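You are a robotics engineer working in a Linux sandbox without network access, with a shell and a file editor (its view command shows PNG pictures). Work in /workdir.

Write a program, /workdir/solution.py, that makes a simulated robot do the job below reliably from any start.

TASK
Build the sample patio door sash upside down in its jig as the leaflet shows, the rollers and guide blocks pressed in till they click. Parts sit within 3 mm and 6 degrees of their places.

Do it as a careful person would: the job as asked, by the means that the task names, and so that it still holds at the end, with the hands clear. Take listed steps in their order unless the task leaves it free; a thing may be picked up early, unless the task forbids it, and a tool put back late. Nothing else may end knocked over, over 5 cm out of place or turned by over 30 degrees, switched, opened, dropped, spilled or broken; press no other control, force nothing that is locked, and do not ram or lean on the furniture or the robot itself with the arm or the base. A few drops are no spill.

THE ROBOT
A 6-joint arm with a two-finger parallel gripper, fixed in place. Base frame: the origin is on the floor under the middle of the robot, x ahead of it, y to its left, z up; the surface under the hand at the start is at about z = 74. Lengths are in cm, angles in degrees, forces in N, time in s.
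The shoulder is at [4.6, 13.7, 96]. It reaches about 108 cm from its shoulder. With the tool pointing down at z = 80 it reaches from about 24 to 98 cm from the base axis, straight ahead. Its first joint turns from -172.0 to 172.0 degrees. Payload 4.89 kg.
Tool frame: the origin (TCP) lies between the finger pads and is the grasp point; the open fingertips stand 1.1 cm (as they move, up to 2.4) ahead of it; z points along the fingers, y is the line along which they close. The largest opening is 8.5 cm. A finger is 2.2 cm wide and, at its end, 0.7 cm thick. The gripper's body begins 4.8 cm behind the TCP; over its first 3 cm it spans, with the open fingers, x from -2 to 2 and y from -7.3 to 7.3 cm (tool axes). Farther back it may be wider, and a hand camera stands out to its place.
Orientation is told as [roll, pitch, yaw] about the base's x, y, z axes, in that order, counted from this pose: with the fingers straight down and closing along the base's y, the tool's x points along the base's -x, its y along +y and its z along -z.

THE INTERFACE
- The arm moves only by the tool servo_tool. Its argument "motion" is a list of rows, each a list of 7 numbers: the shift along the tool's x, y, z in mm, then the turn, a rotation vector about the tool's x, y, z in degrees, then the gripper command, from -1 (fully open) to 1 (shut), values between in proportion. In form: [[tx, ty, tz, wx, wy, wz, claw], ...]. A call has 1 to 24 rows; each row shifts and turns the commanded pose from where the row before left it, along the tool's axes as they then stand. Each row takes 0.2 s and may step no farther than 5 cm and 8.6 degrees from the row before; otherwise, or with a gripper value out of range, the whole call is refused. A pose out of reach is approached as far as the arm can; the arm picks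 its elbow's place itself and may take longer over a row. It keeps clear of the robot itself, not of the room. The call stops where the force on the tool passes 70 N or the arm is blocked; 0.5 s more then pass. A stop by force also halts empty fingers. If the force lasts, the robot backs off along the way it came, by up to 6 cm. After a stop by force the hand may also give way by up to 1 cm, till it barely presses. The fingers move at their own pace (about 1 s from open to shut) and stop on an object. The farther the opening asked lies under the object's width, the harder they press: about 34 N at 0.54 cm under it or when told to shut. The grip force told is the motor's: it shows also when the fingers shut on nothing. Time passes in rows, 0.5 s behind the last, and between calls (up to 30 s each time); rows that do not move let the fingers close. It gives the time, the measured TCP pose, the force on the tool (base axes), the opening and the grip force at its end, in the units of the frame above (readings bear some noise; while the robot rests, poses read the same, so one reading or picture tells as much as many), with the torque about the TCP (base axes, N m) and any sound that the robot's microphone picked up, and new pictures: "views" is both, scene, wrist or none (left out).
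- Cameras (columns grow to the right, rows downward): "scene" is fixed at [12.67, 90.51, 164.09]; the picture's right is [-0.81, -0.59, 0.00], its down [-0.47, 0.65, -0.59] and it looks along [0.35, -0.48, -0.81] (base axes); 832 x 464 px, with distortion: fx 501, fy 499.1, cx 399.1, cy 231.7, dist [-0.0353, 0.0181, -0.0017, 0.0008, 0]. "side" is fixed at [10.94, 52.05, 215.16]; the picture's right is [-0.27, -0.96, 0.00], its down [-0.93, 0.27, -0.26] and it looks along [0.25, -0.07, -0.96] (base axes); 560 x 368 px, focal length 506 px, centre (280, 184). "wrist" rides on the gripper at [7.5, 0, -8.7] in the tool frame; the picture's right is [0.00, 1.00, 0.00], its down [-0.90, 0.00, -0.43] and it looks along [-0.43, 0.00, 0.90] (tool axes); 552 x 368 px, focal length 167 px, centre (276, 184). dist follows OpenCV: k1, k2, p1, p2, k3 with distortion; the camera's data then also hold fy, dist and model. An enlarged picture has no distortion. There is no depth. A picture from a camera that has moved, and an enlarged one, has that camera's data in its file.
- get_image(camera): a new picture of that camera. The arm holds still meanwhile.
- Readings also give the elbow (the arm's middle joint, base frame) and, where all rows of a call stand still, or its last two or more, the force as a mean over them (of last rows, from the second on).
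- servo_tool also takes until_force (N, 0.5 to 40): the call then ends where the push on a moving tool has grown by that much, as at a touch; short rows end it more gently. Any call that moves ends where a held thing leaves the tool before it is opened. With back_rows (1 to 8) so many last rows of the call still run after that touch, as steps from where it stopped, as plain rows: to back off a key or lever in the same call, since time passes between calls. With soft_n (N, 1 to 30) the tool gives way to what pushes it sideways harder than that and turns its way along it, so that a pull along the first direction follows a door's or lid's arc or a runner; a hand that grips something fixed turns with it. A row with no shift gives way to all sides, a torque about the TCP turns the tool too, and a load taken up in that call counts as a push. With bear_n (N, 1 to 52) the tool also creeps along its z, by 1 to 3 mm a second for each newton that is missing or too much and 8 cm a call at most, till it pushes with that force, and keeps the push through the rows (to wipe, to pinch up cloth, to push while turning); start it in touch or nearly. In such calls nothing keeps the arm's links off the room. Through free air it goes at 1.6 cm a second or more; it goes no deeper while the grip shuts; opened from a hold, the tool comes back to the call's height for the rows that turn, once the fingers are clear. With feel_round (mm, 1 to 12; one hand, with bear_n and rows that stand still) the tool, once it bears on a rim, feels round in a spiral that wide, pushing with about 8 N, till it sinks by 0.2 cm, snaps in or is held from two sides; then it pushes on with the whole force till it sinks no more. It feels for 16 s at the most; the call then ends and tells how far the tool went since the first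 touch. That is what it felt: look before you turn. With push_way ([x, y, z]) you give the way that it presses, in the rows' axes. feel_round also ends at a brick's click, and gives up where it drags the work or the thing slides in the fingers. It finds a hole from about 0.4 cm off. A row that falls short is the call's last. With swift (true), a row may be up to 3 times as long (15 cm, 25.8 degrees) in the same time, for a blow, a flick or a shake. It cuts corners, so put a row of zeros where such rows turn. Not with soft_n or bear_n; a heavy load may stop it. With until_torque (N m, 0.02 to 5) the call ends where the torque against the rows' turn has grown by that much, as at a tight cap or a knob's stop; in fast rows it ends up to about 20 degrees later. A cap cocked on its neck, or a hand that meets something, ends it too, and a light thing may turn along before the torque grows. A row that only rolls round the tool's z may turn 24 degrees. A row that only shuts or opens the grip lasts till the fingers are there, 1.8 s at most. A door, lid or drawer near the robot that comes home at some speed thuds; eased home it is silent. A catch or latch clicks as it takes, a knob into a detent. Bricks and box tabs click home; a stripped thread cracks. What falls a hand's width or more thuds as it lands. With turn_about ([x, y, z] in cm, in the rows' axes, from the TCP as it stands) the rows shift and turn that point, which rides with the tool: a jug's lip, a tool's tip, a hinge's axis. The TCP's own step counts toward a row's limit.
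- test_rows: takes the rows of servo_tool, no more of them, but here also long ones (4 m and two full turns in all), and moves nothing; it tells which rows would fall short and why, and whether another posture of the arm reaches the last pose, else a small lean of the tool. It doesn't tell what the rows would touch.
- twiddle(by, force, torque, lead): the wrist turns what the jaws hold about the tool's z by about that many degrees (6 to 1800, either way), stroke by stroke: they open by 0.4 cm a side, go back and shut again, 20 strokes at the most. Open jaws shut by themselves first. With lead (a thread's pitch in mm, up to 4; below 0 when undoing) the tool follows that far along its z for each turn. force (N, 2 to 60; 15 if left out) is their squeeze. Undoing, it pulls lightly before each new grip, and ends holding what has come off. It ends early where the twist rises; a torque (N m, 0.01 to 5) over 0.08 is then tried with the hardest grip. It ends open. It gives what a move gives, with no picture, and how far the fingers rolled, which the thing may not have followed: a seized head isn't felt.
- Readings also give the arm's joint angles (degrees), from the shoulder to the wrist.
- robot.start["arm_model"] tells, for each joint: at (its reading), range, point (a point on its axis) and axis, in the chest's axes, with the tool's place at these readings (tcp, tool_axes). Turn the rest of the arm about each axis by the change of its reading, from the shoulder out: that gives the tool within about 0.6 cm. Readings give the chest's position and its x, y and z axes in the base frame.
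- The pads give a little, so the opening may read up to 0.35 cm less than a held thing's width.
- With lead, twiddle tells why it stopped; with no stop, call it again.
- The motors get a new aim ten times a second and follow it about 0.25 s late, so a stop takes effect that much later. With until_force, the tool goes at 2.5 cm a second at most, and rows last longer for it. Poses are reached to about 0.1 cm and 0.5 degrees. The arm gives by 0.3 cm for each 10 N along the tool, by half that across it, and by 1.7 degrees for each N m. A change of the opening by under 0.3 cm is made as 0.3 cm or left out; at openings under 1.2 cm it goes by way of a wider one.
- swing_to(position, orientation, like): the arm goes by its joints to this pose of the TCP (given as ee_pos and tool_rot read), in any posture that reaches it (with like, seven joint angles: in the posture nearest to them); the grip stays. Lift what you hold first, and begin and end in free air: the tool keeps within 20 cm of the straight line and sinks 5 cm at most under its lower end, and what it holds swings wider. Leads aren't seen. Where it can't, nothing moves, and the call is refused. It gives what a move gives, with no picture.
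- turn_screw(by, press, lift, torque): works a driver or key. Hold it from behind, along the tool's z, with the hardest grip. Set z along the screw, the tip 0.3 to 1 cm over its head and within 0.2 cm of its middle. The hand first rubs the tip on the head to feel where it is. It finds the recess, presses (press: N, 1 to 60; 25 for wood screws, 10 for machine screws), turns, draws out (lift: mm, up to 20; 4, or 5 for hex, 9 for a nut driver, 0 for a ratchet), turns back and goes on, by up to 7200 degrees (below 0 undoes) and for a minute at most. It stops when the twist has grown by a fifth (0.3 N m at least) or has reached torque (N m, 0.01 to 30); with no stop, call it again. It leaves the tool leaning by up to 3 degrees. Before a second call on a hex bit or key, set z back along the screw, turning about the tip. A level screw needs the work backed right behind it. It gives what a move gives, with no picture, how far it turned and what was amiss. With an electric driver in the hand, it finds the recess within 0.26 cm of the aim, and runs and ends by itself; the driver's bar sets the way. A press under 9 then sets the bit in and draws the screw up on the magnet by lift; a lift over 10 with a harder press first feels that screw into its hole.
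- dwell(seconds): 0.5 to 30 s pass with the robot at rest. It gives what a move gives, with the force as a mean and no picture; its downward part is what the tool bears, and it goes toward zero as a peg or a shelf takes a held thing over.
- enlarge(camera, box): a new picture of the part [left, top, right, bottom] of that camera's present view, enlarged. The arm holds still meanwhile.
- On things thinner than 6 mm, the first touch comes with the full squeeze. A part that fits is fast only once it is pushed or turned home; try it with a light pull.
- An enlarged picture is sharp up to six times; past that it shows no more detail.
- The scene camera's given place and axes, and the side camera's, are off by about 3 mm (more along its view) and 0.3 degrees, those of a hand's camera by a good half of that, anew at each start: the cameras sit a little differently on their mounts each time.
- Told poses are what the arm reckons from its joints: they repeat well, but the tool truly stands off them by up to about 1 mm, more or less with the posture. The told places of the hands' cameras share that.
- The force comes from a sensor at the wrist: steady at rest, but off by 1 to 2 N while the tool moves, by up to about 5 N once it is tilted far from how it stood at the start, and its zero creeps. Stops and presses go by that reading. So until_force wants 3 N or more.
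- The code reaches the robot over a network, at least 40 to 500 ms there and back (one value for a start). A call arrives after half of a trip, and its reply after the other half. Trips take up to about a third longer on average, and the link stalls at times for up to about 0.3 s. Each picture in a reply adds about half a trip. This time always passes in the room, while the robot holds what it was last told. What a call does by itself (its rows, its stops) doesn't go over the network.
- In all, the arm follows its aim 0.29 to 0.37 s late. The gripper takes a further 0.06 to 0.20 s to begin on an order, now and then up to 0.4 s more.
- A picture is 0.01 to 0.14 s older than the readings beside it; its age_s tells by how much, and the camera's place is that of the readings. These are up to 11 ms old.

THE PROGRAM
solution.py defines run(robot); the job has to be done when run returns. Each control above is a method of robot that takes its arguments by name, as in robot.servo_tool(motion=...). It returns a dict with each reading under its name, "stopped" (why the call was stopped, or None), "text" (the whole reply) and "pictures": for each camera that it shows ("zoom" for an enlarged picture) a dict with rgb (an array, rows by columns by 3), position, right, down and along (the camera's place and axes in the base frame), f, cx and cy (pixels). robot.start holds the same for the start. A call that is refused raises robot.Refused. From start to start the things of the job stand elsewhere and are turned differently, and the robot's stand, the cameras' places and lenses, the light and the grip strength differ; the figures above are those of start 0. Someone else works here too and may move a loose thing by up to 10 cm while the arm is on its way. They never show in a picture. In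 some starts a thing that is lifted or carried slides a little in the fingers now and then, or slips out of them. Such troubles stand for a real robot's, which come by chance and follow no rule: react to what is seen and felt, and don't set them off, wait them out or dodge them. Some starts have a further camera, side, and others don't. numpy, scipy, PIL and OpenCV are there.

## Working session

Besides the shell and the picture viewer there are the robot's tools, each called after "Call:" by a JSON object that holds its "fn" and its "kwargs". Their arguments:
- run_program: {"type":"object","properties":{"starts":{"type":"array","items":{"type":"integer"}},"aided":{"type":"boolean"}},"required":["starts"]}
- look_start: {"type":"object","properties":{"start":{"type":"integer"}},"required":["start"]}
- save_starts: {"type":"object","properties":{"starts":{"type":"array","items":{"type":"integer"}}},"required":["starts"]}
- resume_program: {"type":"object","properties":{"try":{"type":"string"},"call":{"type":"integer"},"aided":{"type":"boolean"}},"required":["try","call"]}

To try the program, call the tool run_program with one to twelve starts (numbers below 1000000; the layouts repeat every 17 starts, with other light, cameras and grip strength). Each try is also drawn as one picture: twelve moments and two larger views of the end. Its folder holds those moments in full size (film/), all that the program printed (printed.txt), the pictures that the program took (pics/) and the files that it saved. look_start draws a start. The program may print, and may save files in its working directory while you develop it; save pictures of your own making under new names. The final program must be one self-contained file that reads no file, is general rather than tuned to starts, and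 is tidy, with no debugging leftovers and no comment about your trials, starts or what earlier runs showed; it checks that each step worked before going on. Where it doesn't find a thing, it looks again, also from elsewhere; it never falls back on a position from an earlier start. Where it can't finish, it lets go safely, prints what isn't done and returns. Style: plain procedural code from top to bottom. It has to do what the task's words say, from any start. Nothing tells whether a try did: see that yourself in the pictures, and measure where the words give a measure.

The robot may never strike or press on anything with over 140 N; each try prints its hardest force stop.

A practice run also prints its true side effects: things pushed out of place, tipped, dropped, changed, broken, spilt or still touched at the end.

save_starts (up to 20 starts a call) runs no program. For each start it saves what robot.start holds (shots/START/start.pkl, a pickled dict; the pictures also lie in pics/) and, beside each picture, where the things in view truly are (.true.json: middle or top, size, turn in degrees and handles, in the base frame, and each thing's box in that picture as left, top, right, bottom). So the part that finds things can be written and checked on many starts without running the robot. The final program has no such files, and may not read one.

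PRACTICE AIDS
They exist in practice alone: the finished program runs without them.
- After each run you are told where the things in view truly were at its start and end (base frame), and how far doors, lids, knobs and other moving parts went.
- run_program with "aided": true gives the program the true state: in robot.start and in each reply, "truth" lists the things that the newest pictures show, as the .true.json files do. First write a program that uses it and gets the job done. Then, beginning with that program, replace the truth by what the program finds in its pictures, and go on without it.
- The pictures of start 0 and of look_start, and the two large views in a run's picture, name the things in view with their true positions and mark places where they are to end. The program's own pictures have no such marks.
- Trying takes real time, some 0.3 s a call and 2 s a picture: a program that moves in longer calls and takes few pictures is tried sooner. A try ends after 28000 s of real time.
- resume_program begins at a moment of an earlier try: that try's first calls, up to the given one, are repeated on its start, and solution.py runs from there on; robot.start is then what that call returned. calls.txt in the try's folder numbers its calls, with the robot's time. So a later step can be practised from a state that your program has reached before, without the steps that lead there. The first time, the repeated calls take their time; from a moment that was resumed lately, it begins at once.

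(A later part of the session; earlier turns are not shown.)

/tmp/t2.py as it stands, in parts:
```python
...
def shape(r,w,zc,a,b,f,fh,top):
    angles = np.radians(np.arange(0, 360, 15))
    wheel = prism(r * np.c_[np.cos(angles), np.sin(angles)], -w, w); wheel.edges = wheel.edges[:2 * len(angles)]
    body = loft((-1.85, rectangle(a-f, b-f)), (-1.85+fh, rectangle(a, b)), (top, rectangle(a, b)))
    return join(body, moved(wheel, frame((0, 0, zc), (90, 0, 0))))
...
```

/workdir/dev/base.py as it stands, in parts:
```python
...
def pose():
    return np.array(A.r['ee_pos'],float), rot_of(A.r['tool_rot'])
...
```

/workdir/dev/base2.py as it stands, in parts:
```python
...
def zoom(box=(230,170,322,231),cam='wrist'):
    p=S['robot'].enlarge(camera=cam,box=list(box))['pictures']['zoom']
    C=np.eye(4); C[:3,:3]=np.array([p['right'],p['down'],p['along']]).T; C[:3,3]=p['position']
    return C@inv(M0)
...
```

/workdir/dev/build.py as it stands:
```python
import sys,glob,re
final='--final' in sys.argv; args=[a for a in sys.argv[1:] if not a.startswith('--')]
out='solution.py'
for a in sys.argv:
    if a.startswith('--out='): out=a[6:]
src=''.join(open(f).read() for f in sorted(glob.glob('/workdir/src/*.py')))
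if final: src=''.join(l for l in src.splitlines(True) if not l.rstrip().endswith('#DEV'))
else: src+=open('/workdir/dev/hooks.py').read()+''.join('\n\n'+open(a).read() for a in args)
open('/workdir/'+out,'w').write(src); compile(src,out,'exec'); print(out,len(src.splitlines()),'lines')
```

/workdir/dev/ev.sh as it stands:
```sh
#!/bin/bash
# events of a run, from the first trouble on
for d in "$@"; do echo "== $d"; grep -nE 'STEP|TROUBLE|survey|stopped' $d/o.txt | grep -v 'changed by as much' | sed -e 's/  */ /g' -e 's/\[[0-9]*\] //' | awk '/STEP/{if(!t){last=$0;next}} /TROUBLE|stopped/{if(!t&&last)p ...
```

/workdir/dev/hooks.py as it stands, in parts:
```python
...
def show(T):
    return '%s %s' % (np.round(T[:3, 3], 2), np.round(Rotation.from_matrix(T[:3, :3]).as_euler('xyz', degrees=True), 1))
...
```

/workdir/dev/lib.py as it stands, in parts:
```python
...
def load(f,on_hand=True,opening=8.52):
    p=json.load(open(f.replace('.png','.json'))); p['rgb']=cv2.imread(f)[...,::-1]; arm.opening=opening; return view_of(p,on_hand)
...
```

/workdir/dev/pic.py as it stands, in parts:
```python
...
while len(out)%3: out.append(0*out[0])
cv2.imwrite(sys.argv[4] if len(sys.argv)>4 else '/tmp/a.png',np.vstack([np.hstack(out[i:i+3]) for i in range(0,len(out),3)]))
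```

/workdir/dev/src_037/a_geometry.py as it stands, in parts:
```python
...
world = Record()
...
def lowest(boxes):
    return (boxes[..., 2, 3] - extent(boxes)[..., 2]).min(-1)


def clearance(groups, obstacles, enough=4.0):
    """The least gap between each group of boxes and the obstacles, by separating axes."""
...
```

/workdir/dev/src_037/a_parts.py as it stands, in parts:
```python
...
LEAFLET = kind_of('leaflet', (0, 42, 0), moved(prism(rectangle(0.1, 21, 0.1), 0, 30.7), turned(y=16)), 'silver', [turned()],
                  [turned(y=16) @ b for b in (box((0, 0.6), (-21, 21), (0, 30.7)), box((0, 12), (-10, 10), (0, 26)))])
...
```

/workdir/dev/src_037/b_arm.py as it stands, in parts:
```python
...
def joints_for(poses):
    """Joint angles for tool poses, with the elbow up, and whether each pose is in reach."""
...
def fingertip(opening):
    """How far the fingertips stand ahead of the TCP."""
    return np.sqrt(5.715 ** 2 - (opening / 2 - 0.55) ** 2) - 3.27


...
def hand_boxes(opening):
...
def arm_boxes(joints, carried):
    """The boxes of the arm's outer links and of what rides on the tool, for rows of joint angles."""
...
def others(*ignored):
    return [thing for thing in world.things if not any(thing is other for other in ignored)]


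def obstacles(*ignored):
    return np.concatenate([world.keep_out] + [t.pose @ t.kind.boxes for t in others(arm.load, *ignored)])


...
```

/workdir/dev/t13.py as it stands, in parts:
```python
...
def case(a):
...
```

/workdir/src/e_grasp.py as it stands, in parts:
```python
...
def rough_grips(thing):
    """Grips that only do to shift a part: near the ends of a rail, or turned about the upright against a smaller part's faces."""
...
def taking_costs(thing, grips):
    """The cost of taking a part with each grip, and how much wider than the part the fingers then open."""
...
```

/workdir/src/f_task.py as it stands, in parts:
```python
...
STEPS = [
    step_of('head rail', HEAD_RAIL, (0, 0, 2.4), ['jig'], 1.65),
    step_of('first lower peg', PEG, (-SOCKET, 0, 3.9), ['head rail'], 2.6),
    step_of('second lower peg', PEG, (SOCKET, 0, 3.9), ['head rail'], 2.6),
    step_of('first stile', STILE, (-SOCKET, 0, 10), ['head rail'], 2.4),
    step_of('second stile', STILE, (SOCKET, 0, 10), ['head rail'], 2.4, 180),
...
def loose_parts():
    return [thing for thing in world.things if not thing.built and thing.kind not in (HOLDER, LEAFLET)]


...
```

```bash
cd /workdir && cat > /tmp/t.py <<'E'
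exec(open('/workdir/dev/t13.py').read().split("if __name__")[0])
for a in [('second roller',k) for k in (0,5,6,40,50)]+[('roller rail',35)]:
    r=case(a); print(r)
    step=[s for s in STEPS if s.name==a[0]][0]; t=[t for t in loose_parts() if t.kind is step.kind][0]
    L=[u for u in world.things if u.kind is LEAFLET][0]
    print('  at',t.pose[:3,3],'jig',world.jig.pose[:3,3],'leaflet',show(L.pose))
    for nm,g in (('plain',t.kind.grips),('rough',rough_grips(t))):
        c,_=taking_costs(t,g); tools=t.pose@g.tools
        tips = tools[:, 2, 3] + fingertip(g.widths) * tools[:, 2, 2] - 1.1 * np.abs(tools[:, 2, 0])
        ok=(tips>world.top+.1)&(tools[:,2,2]<0)&np.isfinite(g.costs); j,re_=joints_for(tools); 
        print('  ',nm,'finite',np.isfinite(c).sum(),'of',ok.sum(),'reached',(ok&re_).sum(), 'min',c.min())
        k=np.nonzero(ok&re_)[0]
        if len(k):
            B=arm_boxes(j[k],np.array([hand_boxes(min(w+1,8.52)) for w in g.widths[k]]))
            gap=np.minimum(clearance(B,obstacles(t)),lowest(B)-world.top); b=gap.argmax(); print('     best gap',gap[b],(gap>.2).sum(),show(tools[k[b]]), [(u.kind.name,clearance(B[b][:,None],u.pose@u.kind.boxes).argmin(),round(clearance(B[b][None],u.pose@u.kind.boxes)[0],2)) for u in others(t) if clearance(B[b][None],u.pose@u.kind.boxes)[0]<.6])
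E
python3 /tmp/t.py
```

```text
('second roller', 0, 'NONE', '[7.34 2.27 1.85] [  0.    0.  -23.4]', 0.8, '035_start51')
  at [65.75 44.73 75.85] jig [58.4  42.46 74.  ] leaflet [69.98 61.94 74.  ] [ 0.   0.  -0.6]
   plain finite 0 of 902 reached 670 min inf
     best gap -0.1988355098592596 0 [65.75 44.73 79.15] [-180.     0.  -113.4] [('leaflet', np.int64(5), np.float64(-0.2)), ('pane', np.int64(5), np.float64(0.14)), ('roller rail', np.int64(7), np.float64(-0.04)), ('roller', np.int64(7), np.float64(0.56))]
   rough finite 0 of 5642 reached 3940 min inf
     best gap -0.1988355098592596 0 [65.75 44.73 79.15] [-180.     0.  -113.4] [('leaflet', np.int64(5), np.float64(-0.2)), ('pane', np.int64(5), np.float64(0.14)), ('roller rail', np.int64(7), np.float64(-0.04)), ('roller', np.int64(7), np.float64(0.56))]
('second roller', 5, 'NONE', '[ 9.76 16.01  0.7 ] [  90.     0.  -174.5]', 0.4, '035_start56')
  at [83.24 63.6  74.7 ] jig [73.48 47.59 74.  ] leaflet [86.81 66.86 74.  ] [0.  0.  1.2]
   plain finite 0 of 710 reached 10 min inf
     best gap -5.039034637716389 0 [83.29 63.11 76.4 ] [180.  -45.   95.5] [('leaflet', np.int64(5), np.float64(-2.08)), ('stile', np.int64(3), np.float64(-2.72)), ('pane', np.int64(3), np.float64(-4.92)), ('corner peg', np.int64(3), np.float64(-1.84)), ('roller rail', np.int64(2), np.float64(-5.04)), ('roller', np.int64(2), np.float64(-2.76))]
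   rough finite 0 of 4380 reached 314 min inf
     best gap -5.039034637716389 0 [83.29 63.11 76.4 ] [180.  -45.   95.5] [('leaflet', np.int64(5), np.float64(-2.08)), ('stile', np.int64(3), np.float64(-2.72)), ('pane', np.int64(3), np.float64(-4.92)), ('corner peg', np.int64(3), np.float64(-1.84)), ('roller rail', np.int64(2), np.float64(-5.04)), ('roller', np.int64(2), np.float64(-2.76))]
('second roller', 6, 'NONE', '[15.6  6.9  0.7] [  90.     0.  -117.2]', 0.6, '035_start57')
  at [74.18 49.45 74.7 ] jig [58.58 42.55 74.  ] leaflet [70.03 62.63 74.  ] [ 0.  0. -3.]
   plain finite 0 of 710 reached 394 min inf
     best gap -4.465883783975273 0 [73.74 49.68 76.78] [180.   30.  152.8] [('leaflet', np.int64(14), np.float64(-4.42)), ('stile', np.int64(7), np.float64(0.41)), ('pane', np.int64(2), np.float64(-0.67)), ('corner peg', np.int64(2), np.float64(-0.7)), ('roller rail', np.int64(2), np.float64(-4.47)), ('roller', np.int64(0), np.float64(-2.96))]
   rough finite 0 of 4320 reached 2144 min inf
     best gap -2.9238268785702273 0 [74.43 49.08 76.52] [180.   30.  -57.2] [('leaflet', np.int64(14), np.float64(-2.7))]
('second roller', 40, 'NONE', '[ 7.36 10.06  1.85] [  0.    0.  -20.9]', 0.8, '038_start75')
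  at [70.84 42.69 75.85] jig [63.48 32.63 74.  ] leaflet [75.39 53.65 74.  ] [ 0.  0. -5.]
   plain finite 0 of 902 reached 632 min inf
     best gap -0.7763950578883931 0 [70.84 42.69 79.16] [-180.     0.  -110.9] [('leaflet', np.int64(5), np.float64(-0.7)), ('stile', np.int64(5), np.float64(-0.78)), ('corner peg', np.int64(5), np.float64(-0.32)), ('roller rail', np.int64(7), np.float64(0.4))]
   rough finite 0 of 5642 reached 3784 min inf
     best gap 0.16543417738213445 0 [70.84 42.69 79.49] [180.    0.  129.1] [('leaflet', np.int64(14), np.float64(0.17)), ('stile', np.int64(6), np.float64(0.3)), ('roller rail', np.int64(6), np.float64(0.24))]
('second roller', 50, 'NONE', '[ 9.2  17.35  1.85] [   0.     0.  -162.8]', 0.4, '035_start56')
  at [82.68 64.94 75.85] jig [73.48 47.59 74.  ] leaflet [86.81 66.86 74.  ] [0.  0.  1.2]
   plain finite 0 of 902 reached 144 min inf
     best gap -1.820172315829329 0 [80.83 64.37 77.09] [-180.    45.  -162.8] [('pane holder', np.int64(14), np.float64(-0.48)), ('corner peg', np.int64(6), np.float64(-0.51)), ('stile', np.int64(6), np.float64(-1.82)), ('pane', np.int64(2), np.float64(-1.64)), ('corner peg', np.int64(6), np.float64(-0.91)), ('roller rail', np.int64(4), np.float64(-1.36))]
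   rough finite 0 of 5642 reached 950 min inf
     best gap -1.1422985428444419 0 [81.6  64.9  77.67] [180.  -60.    2.2] [('jig', np.int64(8), np.float64(0.46)), ('pane holder', np.int64(11), np.float64(-0.39)), ('corner peg', np.int64(5), np.float64(-0.39)), ('stile', np.int64(5), np.float64(-1.14)), ('pane', np.int64(2), np.float64(0.01))]
('roller rail', 35, 'NONE', '[-10.79  24.91   1.3 ] [-90.    0.  142.4]', 0.2, '035_start56')
  at [62.69 72.5  75.3 ] jig [73.48 47.59 74.  ] leaflet [86.81 66.86 74.  ] [0.  0.  1.2]
   plain finite 0 of 642 reached 0 min inf
   rough finite 0 of 1926 reached 0 min inf
```

```bash
cd /workdir && python3 - <<'E'
import cv2,numpy as np
ims=[]
for s in range(59,67):
    im=cv2.imread(f'runs/036_start{s}/film.png'); h,w=im.shape[:2]
    c=im[600:1000,660:1260].copy(); c=cv2.resize(c,(480,320),interpolation=cv2.INTER_AREA)
    import glob; f=sorted(glob.glob(f'runs/036_start{s}/film/*.png'))[-1]; d=cv2.imread(f)
    import json; J=json.load(open(sorted(glob.glob(f'runs/036_start{s}/pics/*zoom.json'))[0]))
    ims.append((s,d))
print(d.shape)
out=[cv2.putText(cv2.resize(d,(560,312),interpolation=cv2.INTER_AREA),str(s),(5,20),0,.7,(0,0,255),2) for s,d in ims]; out.append(0*out[0])
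cv2.imwrite('/tmp/a.png',np.vstack([np.hstack(out[i:i+3]) for i in range(0,9,3)]))
E
```

```text
(400, 640, 3)
```

View /tmp/a.png

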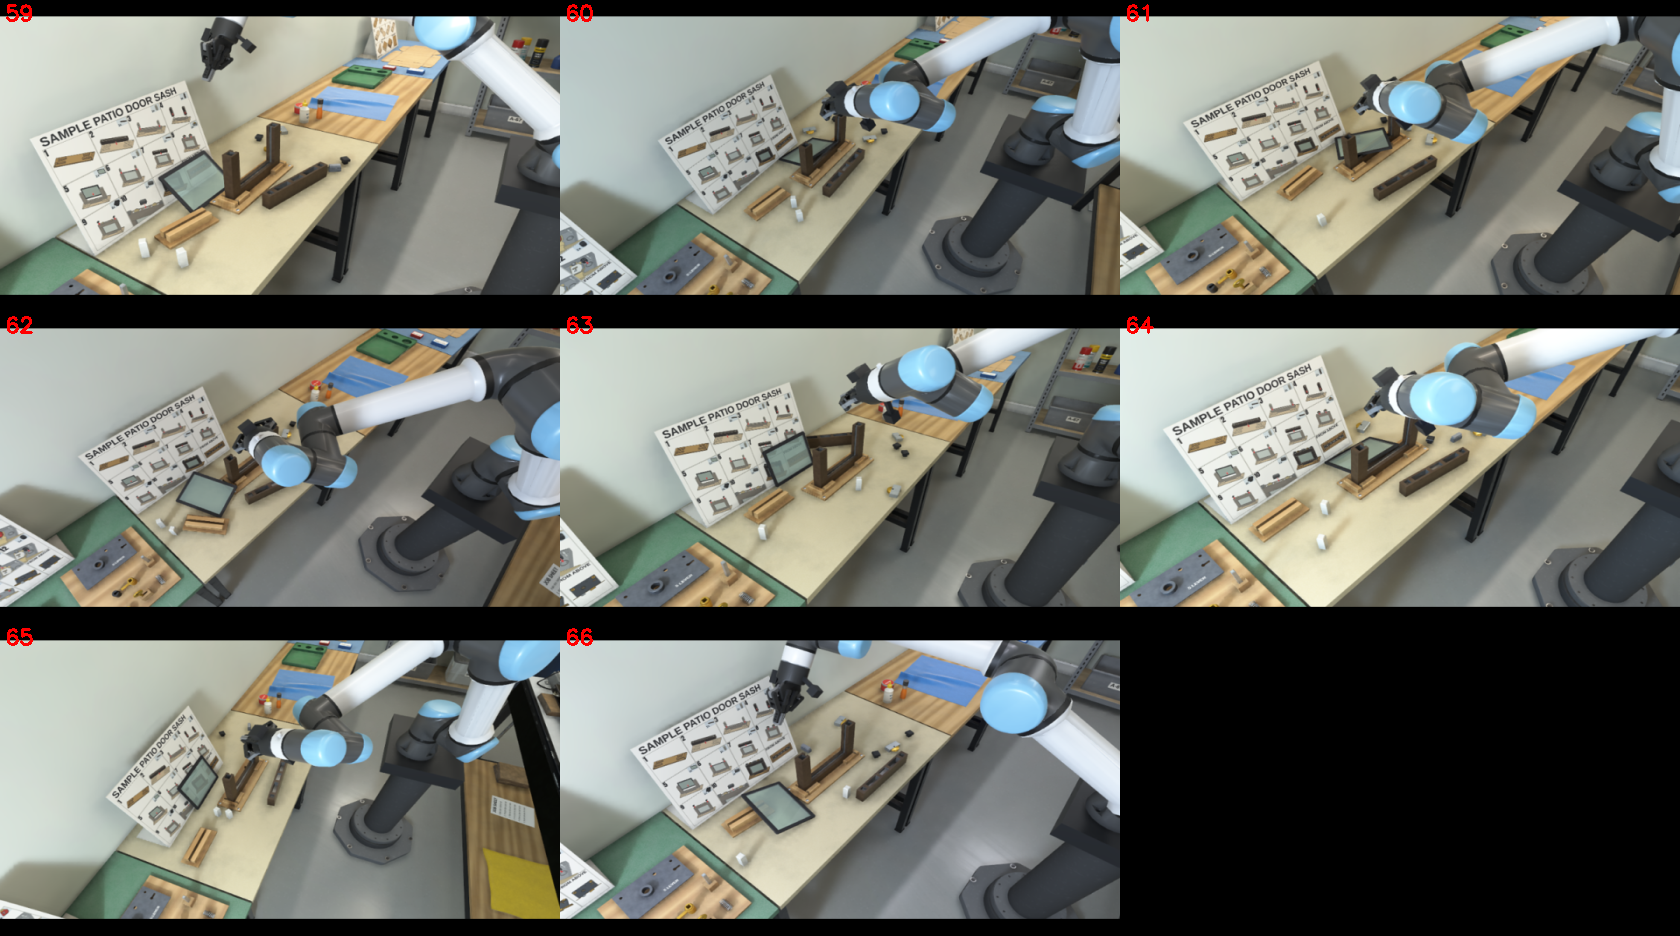

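```bash
cd /workdir && python3 dev/build.py
```

```text
solution.py 1938 lines
```

Call:
{"fn": "run_program", "kwargs": {"starts": [81,82,83,84,85,86,87,88,89,90,91,92], "aided": true}}

```text
start 81: the program ran to its end; ended at 781 s after 374 calls; force stops 0; side effects: none; picture: runs/041_start81/film.png
truly, at the start (base frame, cm): head rail middle [54.6, 71.9, 75.6], turned -90.0 degrees; corner peg middle [63.5, 65.4, 76.5], turned 13.0 degrees; corner peg middle [67.0, 70.2, 76.5], turned -156.0 degrees; corner peg middle [59.4, 77.8, 76.5], turned 119.0 degrees; corner peg middle [68.7, 65.5, 76.5], turned -152.0 degrees; sash stile middle [80.0, 16.6, 80.0], turned -86.0 degrees; sash stile middle [74.7, 51.5, 80.0], turned -105.0 degrees; acrylic pane middle [73.3, 79.5, 81.5], turned -89.0 degrees; roller rail middle [55.8, 41.4, 76.2], turned -98.0 degrees; dust seal middle [61.1, 24.2, 75.2], turned -98.0 degrees; sash roller middle [58.2, 16.7, 74.7], turned -174.0 degrees; guide block middle [72.2, 25.7, 75.1], turned 126.0 degrees; sash roller middle [86.5, 38.6, 74.7], turned 110.0 degrees; guide block middle [66.1, 30.4, 75.1], turned -156.0 degrees
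truly, at the end (base frame, cm): head rail middle [68.5, 47.5, 76.4], turned -90.0 degrees; corner peg middle [68.4, 57.4, 77.9], turned 0.0 degrees; corner peg middle [68.4, 57.4, 89.9], turned -180.0 degrees; corner peg middle [68.5, 37.6, 89.9], turned 0.0 degrees; corner peg middle [68.5, 37.6, 77.9], turned -180.0 degrees; sash stile middle [68.4, 57.5, 84.0], turned -89.0 degrees; sash stile middle [68.5, 37.5, 84.0], turned 90.0 degrees; acrylic pane middle [68.5, 47.5, 83.9], turned -90.0 degrees; roller rail middle [68.5, 47.5, 92.2], turned -90.0 degrees; dust seal middle [68.5, 47.5, 94.4], turned -90.0 degrees; sash roller middle [68.5, 42.0, 93.9], turned 90.0 degrees; guide block middle [68.5, 37.6, 94.3], turned 91.0 degrees; sash roller middle [68.4, 53.0, 93.9], turned 90.0 degrees; guide block middle [68.4, 57.4, 94.3], turned -90.0 degrees; leaflet middle [86.1, 67.5, 88.7], turned -92.0 degrees
The sash is built.

start 82: the program ran to its end; ended at 715 s after 380 calls; force stops 0; side effects: none; picture: runs/041_start82/film.png
truly, at the start (base frame, cm): head rail middle [50.6, 66.2, 75.6], turned -91.0 degrees; corner peg middle [61.4, 54.7, 76.5], turned 154.0 degrees; corner peg middle [65.5, 55.3, 76.5], turned -13.0 degrees; corner peg middle [52.7, 49.6, 76.5], turned 68.0 degrees; corner peg middle [69.4, 38.8, 76.5], turned 59.0 degrees; sash stile middle [66.9, 13.3, 80.0], turned -98.0 degrees; sash stile middle [49.7, 16.7, 80.0], turned -126.0 degrees; acrylic pane middle [64.9, 69.1, 81.5], turned -87.0 degrees; roller rail middle [51.5, 33.3, 76.2], turned 97.0 degrees; dust seal middle [75.2, 5.7, 75.2], turned 113.0 degrees; sash roller middle [48.5, 10.1, 74.7], turned 71.0 degrees; guide block middle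 [84.1, 14.8, 75.1], turned 137.0 degrees; sash roller middle [57.3, 12.9, 74.7], turned 3.0 degrees; guide block middle [55.5, 2.5, 75.1], turned -39.0 degrees; oil bottle middle [72.0, -9.3, 78.9], turned -90.0 degrees; track brush middle [68.7, -15.3, 78.3], turned -90.0 degrees
truly, at the end (base frame, cm): head rail middle [63.5, 37.6, 76.4], turned -90.0 degrees; corner peg middle [63.6, 27.7, 89.9], turned 91.0 degrees; corner peg middle [63.5, 47.5, 89.9], turned 0.0 degrees; corner peg middle [63.5, 47.5, 77.9], turned 90.0 degrees; corner peg middle [63.6, 27.7, 77.9], turned 90.0 degrees; sash stile middle [63.5, 27.7, 84.0], turned 90.0 degrees; sash stile middle [63.5, 47.5, 84.0], turned -90.0 degrees; acrylic pane middle [63.5, 37.7, 83.9], turned -90.0 degrees; roller rail middle [63.5, 37.7, 92.2], turned 90.0 degrees; dust seal middle [63.5, 37.6, 94.4], turned 90.0 degrees; sash roller middle [63.5, 32.2, 93.9], turned 90.0 degrees; guide block middle [63.6, 27.8, 94.3], turned -179.0 degrees; sash roller middle [63.5, 43.2, 93.9], turned 91.0 degrees; guide block middle [63.4, 47.6, 94.3], turned -1.0 degrees; leaflet middle [81.0, 52.2, 88.7], turned -87.0 degrees; pane holder middle [65.1, 69.1, 75.5], turned -87.0 degrees
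The sash is built.

start 83: the program ran to its end; ended at 873 s after 402 calls; force stops 0; side effects: none; picture: runs/041_start83/film.png
truly, at the start (base frame, cm): head rail middle [64.6, 53.3, 75.6], turned -86.0 degrees; corner peg middle [67.5, 36.9, 76.5], turned -174.0 degrees; corner peg middle [70.6, 62.5, 76.5], turned 157.0 degrees; corner peg middle [72.9, 71.9, 76.5], turned 4.0 degrees; corner peg middle [69.8, 44.6, 76.5], turned 144.0 degrees; sash stile middle [98.7, 2.4, 80.0], turned -154.0 degrees; sash stile middle [69.1, 28.3, 80.0], turned -130.0 degrees; acrylic pane middle [83.1, 61.1, 81.5], turned -98.0 degrees; roller rail middle [63.6, 24.1, 76.2], turned -91.0 degrees; dust seal middle [90.9, 28.4, 75.2], turned -1.0 degrees; sash roller middle [69.1, 9.2, 74.7], turned -102.0 degrees; guide block middle [68.8, -0.1, 75.1], turned -17.0 degrees; sash roller middle [91.7, 8.4, 74.7], turned -78.0 degrees; guide block middle [71.2, 16.5, 75.1], turned -34.0 degrees
truly, at the end (base frame, cm): head rail middle [78.5, 32.6, 76.4], turned -90.0 degrees; corner peg middle [78.5, 22.7, 89.9], turned 90.0 degrees; corner peg middle [78.5, 42.5, 77.9], turned 180.0 degrees; corner peg middle [78.5, 42.5, 89.9], turned 0.0 degrees; corner peg middle [78.5, 22.7, 77.9], turned 90.0 degrees; sash stile middle [78.5, 42.5, 84.0], turned -91.0 degrees; sash stile middle [78.5, 22.7, 84.0], turned 91.0 degrees; acrylic pane middle [78.5, 32.6, 83.9], turned -90.0 degrees; roller rail middle [78.5, 32.6, 92.2], turned -90.0 degrees; dust seal middle [78.5, 32.6, 94.4], turned -90.0 degrees; sash roller middle [78.5, 38.1, 93.9], turned -90.0 degrees; guide block middle [78.5, 42.5, 94.3], turned -1.0 degrees; sash roller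 middle [78.5, 27.1, 93.9], turned 90.0 degrees; guide block middle [78.5, 22.7, 94.3], turned -89.0 degrees; leaflet middle [97.8, 52.5, 88.7], turned -90.0 degrees; pane holder middle [83.3, 61.0, 75.5], turned -98.0 degrees
The sash is built.

start 84: the program ran to its end; ended at 850 s after 396 calls; force stops 0; side effects: none; picture: runs/041_start84/film.png
truly, at the start (base frame, cm): head rail middle [51.9, 63.6, 75.6], turned 104.0 degrees; corner peg middle [60.3, 67.7, 76.5], turned -102.0 degrees; corner peg middle [69.2, 41.5, 76.5], turned -139.0 degrees; corner peg middle [60.6, 59.8, 76.5], turned 71.0 degrees; corner peg middle [59.2, 78.0, 76.5], turned -80.0 degrees; sash stile middle [56.2, 34.4, 80.0], turned 160.0 degrees; sash stile middle [74.1, -0.1, 80.0], turned -86.0 degrees; acrylic pane middle [69.2, 65.2, 81.5], turned -93.0 degrees; roller rail middle [48.1, 30.3, 76.2], turned -93.0 degrees; dust seal middle [67.5, 10.2, 75.2], turned 110.0 degrees; sash roller middle [50.3, 13.2, 74.7], turned 8.0 degrees; guide block middle [74.3, 22.2, 75.1], turned 100.0 degrees; sash roller middle [61.6, 5.4, 74.7], turned 40.0 degrees; guide block middle [79.1, 24.7, 75.1], turned 9.0 degrees
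truly, at the end (base frame, cm): head rail middle [63.5, 37.5, 76.4], turned 90.0 degrees; corner peg middle [63.6, 47.3, 77.9], turned -90.0 degrees; corner peg middle [63.5, 27.6, 77.9], turned 180.0 degrees; corner peg middle [63.5, 27.5, 89.9], turned 90.0 degrees; corner peg middle [63.6, 47.3, 89.9], turned -90.0 degrees; sash stile middle [63.5, 27.6, 84.0], turned 90.0 degrees; sash stile middle [63.6, 47.3, 84.0], turned -90.0 degrees; acrylic pane middle [63.5, 37.4, 83.9], turned -90.0 degrees; roller rail middle [63.6, 37.4, 92.2], turned -90.0 degrees; dust seal middle [63.6, 37.4, 94.4], turned 89.0 degrees; sash roller middle [63.5, 31.9, 93.9], turned 90.0 degrees; guide block middle [63.5, 27.5, 94.3], turned 89.0 degrees; sash roller middle [63.6, 42.9, 93.9], turned 90.0 degrees; guide block middle [63.6, 47.3, 94.3], turned 91.0 degrees; leaflet middle [82.2, 54.4, 88.7], turned -94.0 degrees; pane holder middle [69.4, 65.2, 75.5], turned -93.0 degrees
At the second stile: the arm was stopped on its way.
The sash is built.

start 85: the program ran to its end; ended at 761 s after 404 calls; force stops 0; side effects: none; picture: runs/041_start85/film.png
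truly, at the start (base frame, cm): head rail middle [45.9, 69.7, 75.6], turned -92.0 degrees; corner peg middle [51.0, 71.7, 76.5], turned 2.0 degrees; corner peg middle [50.3, 53.8, 76.5], turned 32.0 degrees; corner peg middle [41.0, 56.9, 76.5], turned -129.0 degrees; corner peg middle [64.7, 80.7, 76.5], turned 114.0 degrees; sash stile middle [62.5, 19.0, 80.0], turned -43.0 degrees; sash stile middle [67.4, 34.1, 80.0], turned 73.0 degrees; acrylic pane middle [57.2, 67.4, 81.5], turned -90.0 degrees; roller rail middle [43.3, 39.2, 76.2], turned -97.0 degrees; dust seal middle [43.3, 3.6, 75.2], turned -63.0 degrees; sash roller middle [48.5, 21.9, 74.7], turned -135.0 degrees; guide block middle [64.1, 24.6, 75.1], turned 112.0 degrees; sash roller middle [78.2, 35.8, 74.7], turned -90.0 degrees; guide block middle [49.2, 15.1, 75.1], turned 136.0 degrees; track brush middle [63.7, -10.3, 78.3], turned -90.0 degrees; oil bottle middle [67.0, -4.3, 78.9], turned -90.0 degrees
truly, at the end (base frame, cm): head rail middle [58.5, 42.5, 76.4], turned -90.0 degrees; corner peg middle [58.5, 32.7, 89.9], turned 0.0 degrees; corner peg middle [58.5, 52.4, 77.9], turned 0.0 degrees; corner peg middle [58.6, 32.6, 77.9], turned -180.0 degrees; corner peg middle [58.5, 52.5, 89.9], turned 90.0 degrees; sash stile middle [58.5, 52.4, 84.0], turned -90.0 degrees; sash stile middle [58.5, 32.7, 84.0], turned 90.0 degrees; acrylic pane middle [58.5, 42.6, 83.9], turned -90.0 degrees; roller rail middle [58.5, 42.5, 92.2], turned -90.0 degrees; dust seal middle [58.5, 42.6, 94.4], turned -90.0 degrees; sash roller middle [58.5, 37.0, 93.9], turned 90.0 degrees; guide block middle [58.6, 32.6, 94.3], turned 90.0 degrees; sash roller middle [58.5, 48.0, 93.9], turned 91.0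 degrees; guide block middle [58.5, 52.4, 94.3], turned -178.0 degrees; leaflet middle [76.4, 61.9, 88.7], turned -90.0 degrees; pane holder middle [57.4, 67.4, 75.5], turned -90.0 degrees
At the dust seal: the dust seal is not where it was.
The sash is built.

start 86: the program ran to its end; ended at 818 s after 384 calls; force stops 0; side effects: none; picture: runs/041_start86/film.png
truly, at the start (base frame, cm): head rail middle [50.6, 76.7, 75.6], turned 83.0 degrees; corner peg middle [45.0, 73.8, 76.5], turned -115.0 degrees; corner peg middle [57.5, 78.8, 76.5], turned 100.0 degrees; corner peg middle [45.3, 49.3, 76.5], turned -143.0 degrees; corner peg middle [53.1, 40.8, 76.5], turned 173.0 degrees; sash stile middle [50.4, 47.7, 80.0], turned 116.0 degrees; sash stile middle [70.0, 20.8, 80.0], turned 102.0 degrees; acrylic pane middle [64.1, 74.6, 81.5], turned -94.0 degrees; roller rail middle [44.1, 34.3, 76.2], turned -95.0 degrees; dust seal middle [78.2, 17.5, 75.2], turned -78.0 degrees; sash roller middle [49.4, 16.3, 74.7], turned 65.0 degrees; guide block middle [73.5, 36.6, 75.1], turned 131.0 degrees; sash roller middle [57.1, 17.3, 74.7], turned -7.0 degrees; guide block middle [58.2, 26.1, 75.1], turned 56.0 degrees; track brush middle [63.7, -5.3, 78.3], turned -90.0 degrees; oil bottle middle [67.0, 0.7, 78.9], turned -90.0 degrees
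truly, at the end (base frame, cm): head rail middle [58.5, 47.6, 76.4], turned -90.0 degrees; corner peg middle [58.6, 57.5, 77.9], turned -90.0 degrees; corner peg middle [58.6, 37.7, 89.9], turned 90.0 degrees; corner peg middle [58.6, 57.5, 89.9], turned 180.0 degrees; corner peg middle [58.5, 37.7, 77.9], turned 180.0 degrees; sash stile middle [58.5, 37.7, 84.0], turned 91.0 degrees; sash stile middle [58.6, 57.5, 84.0], turned -90.0 degrees; acrylic pane middle [58.5, 47.6, 83.9], turned -90.0 degrees; roller rail middle [58.6, 47.5, 92.2], turned -90.0 degrees; dust seal middle [58.6, 47.5, 94.4], turned -90.0 degrees; sash roller middle [58.6, 42.0, 93.9], turned 90.0 degrees; guide block middle [58.7, 57.4, 94.3], turned 89.0 degrees; sash roller middle [58.6, 53.0, 93.9], turned 90.0 degrees; guide block middle [58.5, 37.6, 94.3], turned 89.0 degrees; leaflet middle [76.1, 64.2, 88.7], turned -91.0 degrees; pane holder middle [64.4, 74.6, 75.5], turned -94.0 degrees
At the head rail: the head rail is not where it was.
The sash is built.

start 87: the program ran to its end; ended at 1069 s after 439 calls; force stops 0; side effects: none; picture: runs/041_start87/film.png
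truly, at the start (base frame, cm): head rail middle [49.1, 61.5, 75.6], turned -95.0 degrees; corner peg middle [55.2, 72.3, 76.5], turned 9.0 degrees; corner peg middle [54.3, 58.7, 76.5], turned 31.0 degrees; corner peg middle [63.0, 56.3, 76.5], turned 113.0 degrees; corner peg middle [72.2, 71.6, 76.5], turned -40.0 degrees; sash stile middle [53.8, 13.1, 80.0], turned -12.0 degrees; sash stile middle [71.7, 31.4, 80.0], turned -172.0 degrees; acrylic pane middle [70.4, 60.0, 81.5], turned -80.0 degrees; roller rail middle [51.9, 32.7, 76.2], turned -81.0 degrees; dust seal middle [59.1, -5.5, 75.2], turned -7.0 degrees; sash roller middle [79.4, 5.3, 74.7], turned 124.0 degrees; guide block middle [59.1, 3.0, 75.1], turned -162.0 degrees; sash roller middle [72.8, 25.7, 74.7], turned 7.0 degrees; guide block middle [74.1, 16.1, 75.1], turned -135.0 degrees
truly, at the end (base frame, cm): head rail middle [63.5, 32.5, 76.4], turned -90.0 degrees; corner peg middle [63.6, 22.6, 77.9], turned 0.0 degrees; corner peg middle [63.5, 42.5, 77.9], turned 0.0 degrees; corner peg middle [63.6, 22.6, 89.9], turned 90.0 degrees; corner peg middle [63.6, 42.4, 89.9], turned 0.0 degrees; sash stile middle [63.6, 42.5, 84.0], turned -90.0 degrees; sash stile middle [63.6, 22.6, 84.0], turned 90.0 degrees; acrylic pane middle [63.6, 32.6, 83.9], turned -90.0 degrees; roller rail middle [63.6, 32.6, 92.2], turned -90.0 degrees; dust seal middle [63.5, 32.6, 94.4], turned 90.0 degrees; sash roller middle [63.6, 38.1, 93.9], turned 90.0 degrees; guide block middle [63.6, 22.7, 94.3], turned 178.0 degrees; sash roller middle [63.6, 27.1, 93.9], turned 90.0 degrees; guide block middle [63.6, 42.5, 94.3], turned -91.0 degrees; leaflet middle [82.9, 52.5, 88.7], turned -90.0 degrees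; pane holder middle [70.8, 60.0, 75.5], turned -80.0 degrees
At the second roller: the roller slipped out of the fingers.
The sash is built.

start 88: the program ran to its end; ended at 842 s after 384 calls; force stops 0; side effects: none; picture: runs/041_start88/film.png
truly, at the start (base frame, cm): head rail middle [58.8, 56.7, 75.6], turned 114.0 degrees; corner peg middle [70.7, 63.6, 76.5], turned -122.0 degrees; corner peg middle [71.5, 55.5, 76.5], turned 103.0 degrees; corner peg middle [83.6, 52.6, 76.5], turned -9.0 degrees; corner peg middle [53.5, 39.1, 76.5], turned -105.0 degrees; sash stile middle [68.5, 8.3, 80.0], turned 175.0 degrees; sash stile middle [69.9, 14.2, 80.0], turned -145.0 degrees; acrylic pane middle [78.6, 62.2, 81.5], turned -89.0 degrees; roller rail middle [60.2, 30.4, 76.2], turned -81.0 degrees; dust seal middle [91.7, 24.9, 75.2], turned -89.0 degrees; sash roller middle [68.9, -2.2, 74.7], turned -1.0 degrees; guide block middle [68.0, 21.8, 75.1], turned -170.0 degrees; sash roller middle [81.0, 12.1, 74.7], turned -113.0 degrees; guide block middle [59.9, 16.0, 75.1], turned -91.0 degrees
truly, at the end (base frame, cm): head rail middle [73.5, 32.5, 76.4], turned 90.0 degrees; corner peg middle [73.6, 22.7, 89.9], turned -90.0 degrees; corner peg middle [73.6, 42.5, 77.9], turned 90.0 degrees; corner peg middle [73.7, 42.5, 89.9], turned -90.0 degrees; corner peg middle [73.6, 22.7, 77.9], turned 179.0 degrees; sash stile middle [73.6, 22.7, 84.0], turned 89.0 degrees; sash stile middle [73.6, 42.5, 84.0], turned -90.0 degrees; acrylic pane middle [73.6, 32.6, 83.9], turned -90.0 degrees; roller rail middle [73.7, 32.5, 92.2], turned -90.0 degrees; dust seal middle [73.7, 32.5, 94.4], turned -90.0 degrees;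 sash roller middle [73.7, 27.0, 93.9], turned 89.0 degrees; guide block middle [73.7, 42.4, 94.3], turned -179.0 degrees; sash roller middle [73.7, 38.0, 93.9], turned 90.0 degrees; guide block middle [73.7, 22.6, 94.3], turned -90.0 degrees; leaflet middle [93.0, 52.7, 88.7], turned -89.0 degrees; pane holder middle [78.9, 62.2, 75.5], turned -89.0 degrees
The sash is built.

start 89: the program ran to its end; ended at 834 s after 370 calls; force stops 0; side effects: none; picture: runs/041_start89/film.png
truly, at the start (base frame, cm): head rail middle [49.0, 65.0, 75.6], turned -90.0 degrees; corner peg middle [54.5, 54.0, 76.5], turned 97.0 degrees; corner peg middle [49.1, 44.4, 76.5], turned 99.0 degrees; corner peg middle [54.3, 49.4, 76.5], turned 150.0 degrees; corner peg middle [53.1, 66.3, 76.5], turned -58.0 degrees; sash stile middle [54.5, 0.2, 80.0], turned -97.0 degrees; sash stile middle [62.5, 11.9, 80.0], turned 66.0 degrees; acrylic pane middle [67.5, 68.9, 81.5], turned -92.0 degrees; roller rail middle [52.2, 30.0, 76.2], turned -77.0 degrees; dust seal middle [76.3, 19.9, 75.2], turned -165.0 degrees; sash roller middle [64.5, 19.1, 74.7], turned -144.0 degrees; guide block middle [53.6, 11.9, 75.1], turned -152.0 degrees; sash roller middle [47.6, 12.6, 74.7], turned 57.0 degrees; guide block middle [80.9, 25.0, 75.1], turned -139.0 degrees
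truly, at the end (base frame, cm): head rail middle [63.5, 37.6, 76.4], turned -90.0 degrees; corner peg middle [63.6, 47.5, 77.9], turned 90.0 degrees; corner peg middle [63.6, 27.6, 77.9], turned 90.0 degrees; corner peg middle [63.6, 47.5, 89.9], turned -180.0 degrees; corner peg middle [63.6, 27.7, 89.9], turned -90.0 degrees; sash stile middle [63.6, 47.5, 84.0], turned -90.0 degrees; sash stile middle [63.6, 27.7, 84.0], turned 90.0 degrees; acrylic pane middle [63.6, 37.6, 83.9], turned -90.0 degrees; roller rail middle [63.6, 37.6, 92.2], turned -90.0 degrees; dust seal middle [63.6, 37.5, 94.4], turned -90.0 degrees; sash roller middle [63.6, 43.1, 93.9], turned 90.0 degrees; guide block middle [63.7, 47.5, 94.3], turned -180.0 degrees; sash roller middle [63.6, 32.1, 93.9], turned 90.0 degrees; guide block middle [63.5, 27.7, 94.3], turned -90.0 degrees; leaflet middle [81.9, 53.6, 88.7], turned -95.0 degrees
The sash is built.

start 90: the program ran to its end; ended at 674 s after 358 calls; force stops 0; side effects: none; picture: runs/041_start90/film.png
truly, at the start (base frame, cm): head rail middle [61.8, 73.2, 75.6], turned -101.0 degrees; corner peg middle [55.6, 82.4, 76.5], turned 109.0 degrees; corner peg middle [81.6, 46.6, 76.5], turned -62.0 degrees; corner peg middle [65.9, 47.5, 76.5], turned 75.0 degrees; corner peg middle [69.6, 73.7, 76.5], turned 47.0 degrees; sash stile middle [89.2, 27.3, 80.0], turned 130.0 degrees; sash stile middle [77.2, 28.8, 80.0], turned 128.0 degrees; acrylic pane middle [78.9, 72.7, 81.5], turned -115.0 degrees; roller rail middle [60.5, 44.8, 76.2], turned -96.0 degrees; dust seal middle [81.9, 39.3, 75.2], turned -156.0 degrees; sash roller middle [68.0, 13.0, 74.7], turned 34.0 degrees; guide block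 middle [66.2, 21.8, 75.1], turned -43.0 degrees; sash roller middle [59.3, 26.2, 74.7], turned 113.0 degrees; guide block middle [73.8, 20.9, 75.1], turned 26.0 degrees
truly, at the end (base frame, cm): head rail middle [73.5, 47.5, 76.4], turned -90.0 degrees; corner peg middle [73.6, 57.5, 89.9], turned 90.0 degrees; corner peg middle [73.5, 37.6, 77.9], turned -90.0 degrees; corner peg middle [73.6, 57.5, 77.9], turned 0.0 degrees; corner peg middle [73.4, 37.6, 89.9], turned 90.0 degrees; sash stile middle [73.6, 57.5, 84.0], turned -91.0 degrees; sash stile middle [73.4, 37.7, 84.0], turned 90.0 degrees; acrylic pane middle [73.5, 47.6, 83.9], turned -90.0 degrees; roller rail middle [73.5, 47.5, 92.2], turned -90.0 degrees; dust seal middle [73.5, 47.5, 94.4], turned -90.0 degrees; sash roller middle [73.4, 42.0, 93.9], turned 89.0 degrees; guide block middle [73.6, 57.4, 94.3], turned 0.0 degrees; sash roller middle [73.5, 53.0, 93.9], turned 89.0 degrees; guide block middle [73.4, 37.6, 94.3], turned 1.0 degrees; leaflet middle [93.2, 66.9, 88.7], turned -89.0 degrees; pane holder middle [79.1, 72.6, 75.5], turned -115.0 degrees
The sash is built.

start 91: the program ran to its end; ended at 865 s after 408 calls; force stops 0; side effects: none; picture: runs/041_start91/film.png
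truly, at the start (base frame, cm): head rail middle [47.5, 74.9, 75.6], turned -84.0 degrees; corner peg middle [47.2, 60.1, 76.5], turned -117.0 degrees; corner peg middle [40.4, 77.6, 76.5], turned -114.0 degrees; corner peg middle [64.5, 59.1, 76.5], turned -169.0 degrees; corner peg middle [41.0, 42.3, 76.5], turned -74.0 degrees; sash stile middle [46.9, 9.2, 80.0], turned -61.0 degrees; sash stile middle [51.9, 31.1, 80.0], turned -68.0 degrees; acrylic pane middle [56.5, 67.0, 81.5], turned -70.0 degrees; roller rail middle [40.7, 58.0, 76.2], turned 83.0 degrees; dust seal middle [63.8, 9.3, 75.2], turned -57.0 degrees; sash roller middle [56.3, 19.6, 74.7], turned 113.0 degrees; guide block middle [65.9, 26.6, 75.1], turned -149.0 degrees; sash roller middle [69.3, 19.8, 74.7], turned -93.0 degrees; guide block middle [72.5, 34.4, 75.1], turned -122.0 degrees; oil bottle middle [67.0, -4.3, 78.9], turned -90.0 degrees; track brush middle [63.7, -10.3, 78.3], turned -90.0 degrees
truly, at the end (base frame, cm): head rail middle [58.5, 42.5, 76.4], turned -90.0 degrees; corner peg middle [58.7, 52.4, 89.9], turned -180.0 degrees; corner peg middle [58.6, 32.7, 77.9], turned -90.0 degrees; corner peg middle [58.6, 32.7, 89.9], turned 90.0 degrees; corner peg middle [58.6, 52.4, 77.9], turned 90.0 degrees; sash stile middle [58.6, 52.4, 84.0], turned -90.0 degrees; sash stile middle [58.5, 32.7, 84.0], turned 90.0 degrees; acrylic pane middle [58.6, 42.5, 83.9], turned -90.0 degrees; roller rail middle [58.6, 42.5, 92.2], turned 90.0 degrees; dust seal middle [58.6, 42.6, 94.4], turned -90.0 degrees; sash roller middle [58.6, 37.0, 93.9], turned 90.0 degrees; guide block middle [58.6, 32.6, 94.3], turned -180.0 degrees; sash roller middle [58.6, 48.0, 93.9],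 turned 90.0 degrees; guide block middle [58.6, 52.4, 94.3], turned -92.0 degrees; leaflet middle [76.0, 62.3, 88.7], turned -93.0 degrees; pane holder middle [56.8, 67.0, 75.5], turned -70.0 degrees
At the first guide block: the fingers did not get hold of the guide block.
The sash is built.

start 92: the program ran to its end; ended at 886 s after 401 calls; force stops 0; side effects: none; picture: runs/041_start92/film.png
truly, at the start (base frame, cm): head rail middle [50.1, 59.4, 75.6], turned -87.0 degrees; corner peg middle [56.0, 55.6, 76.5], turned -33.0 degrees; corner peg middle [55.6, 64.6, 76.5], turned 164.0 degrees; corner peg middle [55.6, 38.6, 76.5], turned -144.0 degrees; corner peg middle [54.3, 43.8, 76.5], turned 27.0 degrees; sash stile middle [48.3, 21.2, 80.0], turned 82.0 degrees; sash stile middle [47.8, 4.9, 80.0], turned 86.0 degrees; acrylic pane middle [68.8, 60.0, 81.5], turned -90.0 degrees; roller rail middle [54.2, 21.8, 76.2], turned -86.0 degrees; dust seal middle [67.1, -4.8, 75.2], turned 165.0 degrees; sash roller middle [47.5, 14.9, 74.7], turned -167.0 degrees; guide block middle [76.5, 17.8, 75.1], turned 139.0 degrees; sash roller middle [70.0, 7.9, 74.7], turned 115.0 degrees; guide block middle [72.0, 15.9, 75.1], turned 159.0 degrees; oil bottle middle [72.0, -14.3, 78.9], turned -90.0 degrees; track brush middle [68.7, -20.3, 78.3], turned -90.0 degrees
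truly, at the end (base frame, cm): head rail middle [63.5, 32.5, 76.4], turned -90.0 degrees; corner peg middle [63.5, 22.6, 89.9], turned -90.0 degrees; corner peg middle [63.6, 42.4, 89.9], turned 180.0 degrees; corner peg middle [63.5, 22.6, 77.9], turned -179.0 degrees; corner peg middle [63.5, 42.4, 77.9], turned 0.0 degrees; sash stile middle [63.5, 22.6, 84.0], turned 91.0 degrees; sash stile middle [63.5, 42.4, 84.0], turned -90.0 degrees; acrylic pane middle [63.5, 32.5, 83.9], turned -90.0 degrees; roller rail middle [63.6, 32.5, 92.2], turned -90.0 degrees; dust seal middle [63.6, 32.5, 94.4], turned -90.0 degrees; sash roller middle [63.5, 27.0, 93.9], turned 90.0 degrees; guide block middle [63.5, 22.6, 94.3], turned -179.0 degrees; sash roller middle [63.6, 38.0, 93.9], turned 90.0 degrees; guide block middle [63.6, 42.4, 94.3], turned 179.0 degrees; leaflet middle [81.8, 53.0, 88.7], turned -94.0 degrees; pane holder middle [69.0, 60.0, 75.5], turned -90.0 degrees
At the first roller: the roller slipped out of the fingers.
The sash is built.
```

```bash
cd /workdir && for s in 84 91; do n=$(grep -n "TROUBLE the \(arm\|fing\)" runs/041_start$s/o.txt | head -1 | cut -d: -f1); sed -n "$((n-10)),$((n+6))p" runs/041_start$s/o.txt | sed -e 's/  */ /g' | cut -c1-190 | grep -v "servo [0-9]* \[0\.[0-9]* [0-9.]* *\] t.*w0.0 $" | tail -14; echo; done; W=200 N=8 dev/ev.sh runs/041_start91
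```

```text
[25] look stile [74.11 0.1 79.98] [180. 0. -85.9] [171. 121. 33. 6.] 0.89 290 shift [0.08 0.06] ERR [ 0.01 0.2 -0.02] yaw -85.9/-86.0 tilt 0.0/0
[25] servo 3 [0.09 0.12] t247.7 [74.12, 0.02, 90.86] [0.1, 0.1, -85.9] F[0.1, -0.1, 0.4] w4.44 
[25] servo 13 {'until_force': 8} [0.09 0.12] t251.2 [74.14, 0.02, 84.56] [0.1, 0.1, -85.9] F[0.5, -0.1, -0.4] w4.44 
[25] servo 1 [0.09 0.12] t253.0 [74.14, 0.02, 84.55] [0.1, 0.1, -85.9] F[0.4, 0.0, -0.3] w2.61 
[25] servo 2 [0.1 0.12] t254.3 [74.15, 0.01, 86.06] [0.1, 0.1, -85.9] F[0.5, -0.4, -1.4] w2.61 
[25] servo 23 [0.14 0.21] t260.0 [63.6, 47.58, 99.59] [-0.1, 0.1, -89.9] F[-0.1, 0.1, -0.5] w2.61 
[25] servo 4 {'until_force': 12} [0.11 0.33] t263.9 [63.46, 47.49, 93.66] [0.3, 0.0, -89.9] F[0.5, -0.2, 0.8] w2.61 stopped in row 4: the force on the tool changed by as much as was asked; t
[25] TROUBLE the arm was stopped on its way
[25] DUMP 122 second stile upset
[25] servo 3 {'until_force': 12} [0.13 0.25] t266.1 [63.46, 47.5, 96.56] [0.2, 0.0, -89.9] F[0.3, 0.1, -1.6] w2.61 
[25] servo 3 [0.12 0.39] t267.6 [63.47, 47.51, 96.57] [0.3, 0.0, -89.8] F[0.3, 0.1, -0.6] w2.61 
[26] alt 0.49 0.49 [0. 0.] ERR [-0.14 0.2 3.15] yaw -89.5/-90.0 tilt 0.6/1
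[26] alt 0.49 0.80 [3.09 0.25] ERR [-0.15 0.24 0.06] yaw -89.7/-90.0 tilt 0.4/1
[28] alt 0.80 0.81 [0.01 0.18] ERR [-0.16 0.24 0.07] yaw -89.9/-90.0 tilt 0.4/1

[49] servo 4 {'until_force': 12} [0.09 0.34] t670.5 [65.91, 26.58, 81.47] [0.1, 0.3, 31.1] F[0.4, -0.8, 0.2] w4.17 
[49] servo 3 [0.08 0.34] t671.9 [65.9, 26.58, 81.44] [0.1, 0.3, 31.1] F[0.5, -0.7, 0.3] w4.17 
[49] look guide block [65.97 26.57 75.08] [ 0. 0. 121.2] [35. 4. -0. -8. -3. -5.] 0.67 93 shift [0.01 0.01] ERR [ 0.07 -0.03 -0.02] yaw 121.2/-149.0 tilt 0.0/0
[49] servo 3 [0.07 0.19] t673.8 [65.97, 26.63, 81.41] [0.0, -0.2, 31.3] F[0.6, -0.3, 0.0] w4.17 
[49] servo 8 {'until_force': 8} [0.05 0.19] t676.3 [65.95, 26.61, 77.41] [0.0, -0.2, 31.3] F[0.3, -0.2, 0.0] w4.17 
[49] servo 1 [0.05 0.19] t679.8 [65.95, 26.61, 77.41] [0.0, -0.2, 31.3] F[0.3, -0.3, -0.2] w4.2 
[49] servo 3 [0.08 0.28] t681.2 [65.96, 26.64, 81.38] [0.0, -0.3, 31.3] F[0.0, -0.4, -0.5] w4.2 
[49] TROUBLE the fingers did not get hold of the guide block
[49] DUMP 313 first guide block upset
[49] servo 8 [0.14 0.19] t683.8 [65.87, 26.66, 97.95] [0.0, -0.2, 31.3] F[0.2, -0.8, -0.4] w4.2 
[49] servo 9 [0.12 0.26] t686.5 [47.45, 14.92, 111.29] [7.5, -25.5, -1.6] F[1.2, 1.7, -1.1] w4.2 
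[49] servo 8 [0.15 0.09] t689.4 [70.7, 12.97, 106.02] [8.8, 10.8, 0.8] F[0.1, -1.1, 0.5] w4.2 
[49] servo 8 [0.13 0.27] t692.2 [70.95, 35.17, 105.95] [3.8, 11.2, 0.2] F[0.0, -1.6, 0.1] w4.2 
[49] servo 8 [0.06 0.17] t695.0 [47.48, 38.1, 111.31] [1.0, -25.6, -0.2] F[1.0, 1.2, -1.0] w4.2 

== runs/041_start91
391:STEP first guide block guide block 3.64 pick [65.97 26.55 77.4 ] [ 180. -0. -148.8] place [58.64 32.61 97.2 ] [-180. 0. -90.] 2.20 0.00 True
402:TROUBLE the fingers did not get hold of the guide block
418:survey: missing [] []
420:STEP first guide block guide block 3.69 pick [67.66 17.59 77.4 ] [180. 0. 122.6] place [58.64 32.61 97.2 ] [180. 0. 90.] 2.20 0.00 True
454:STEP second guide block guide block 4.87 pick [72.26 33.97 77.63] [-180. 15. -122.6] place [58.66 51.83 97.43] [180. 15. -90.] 2.20 0.00 True
489:STEP dust seal dust seal 2.68 pick [63.92 9.21 77.62] [180. 0. -57.] place [58.64 42.52 97.12] [180. 0. -90.] 1.14 0.00 True
```

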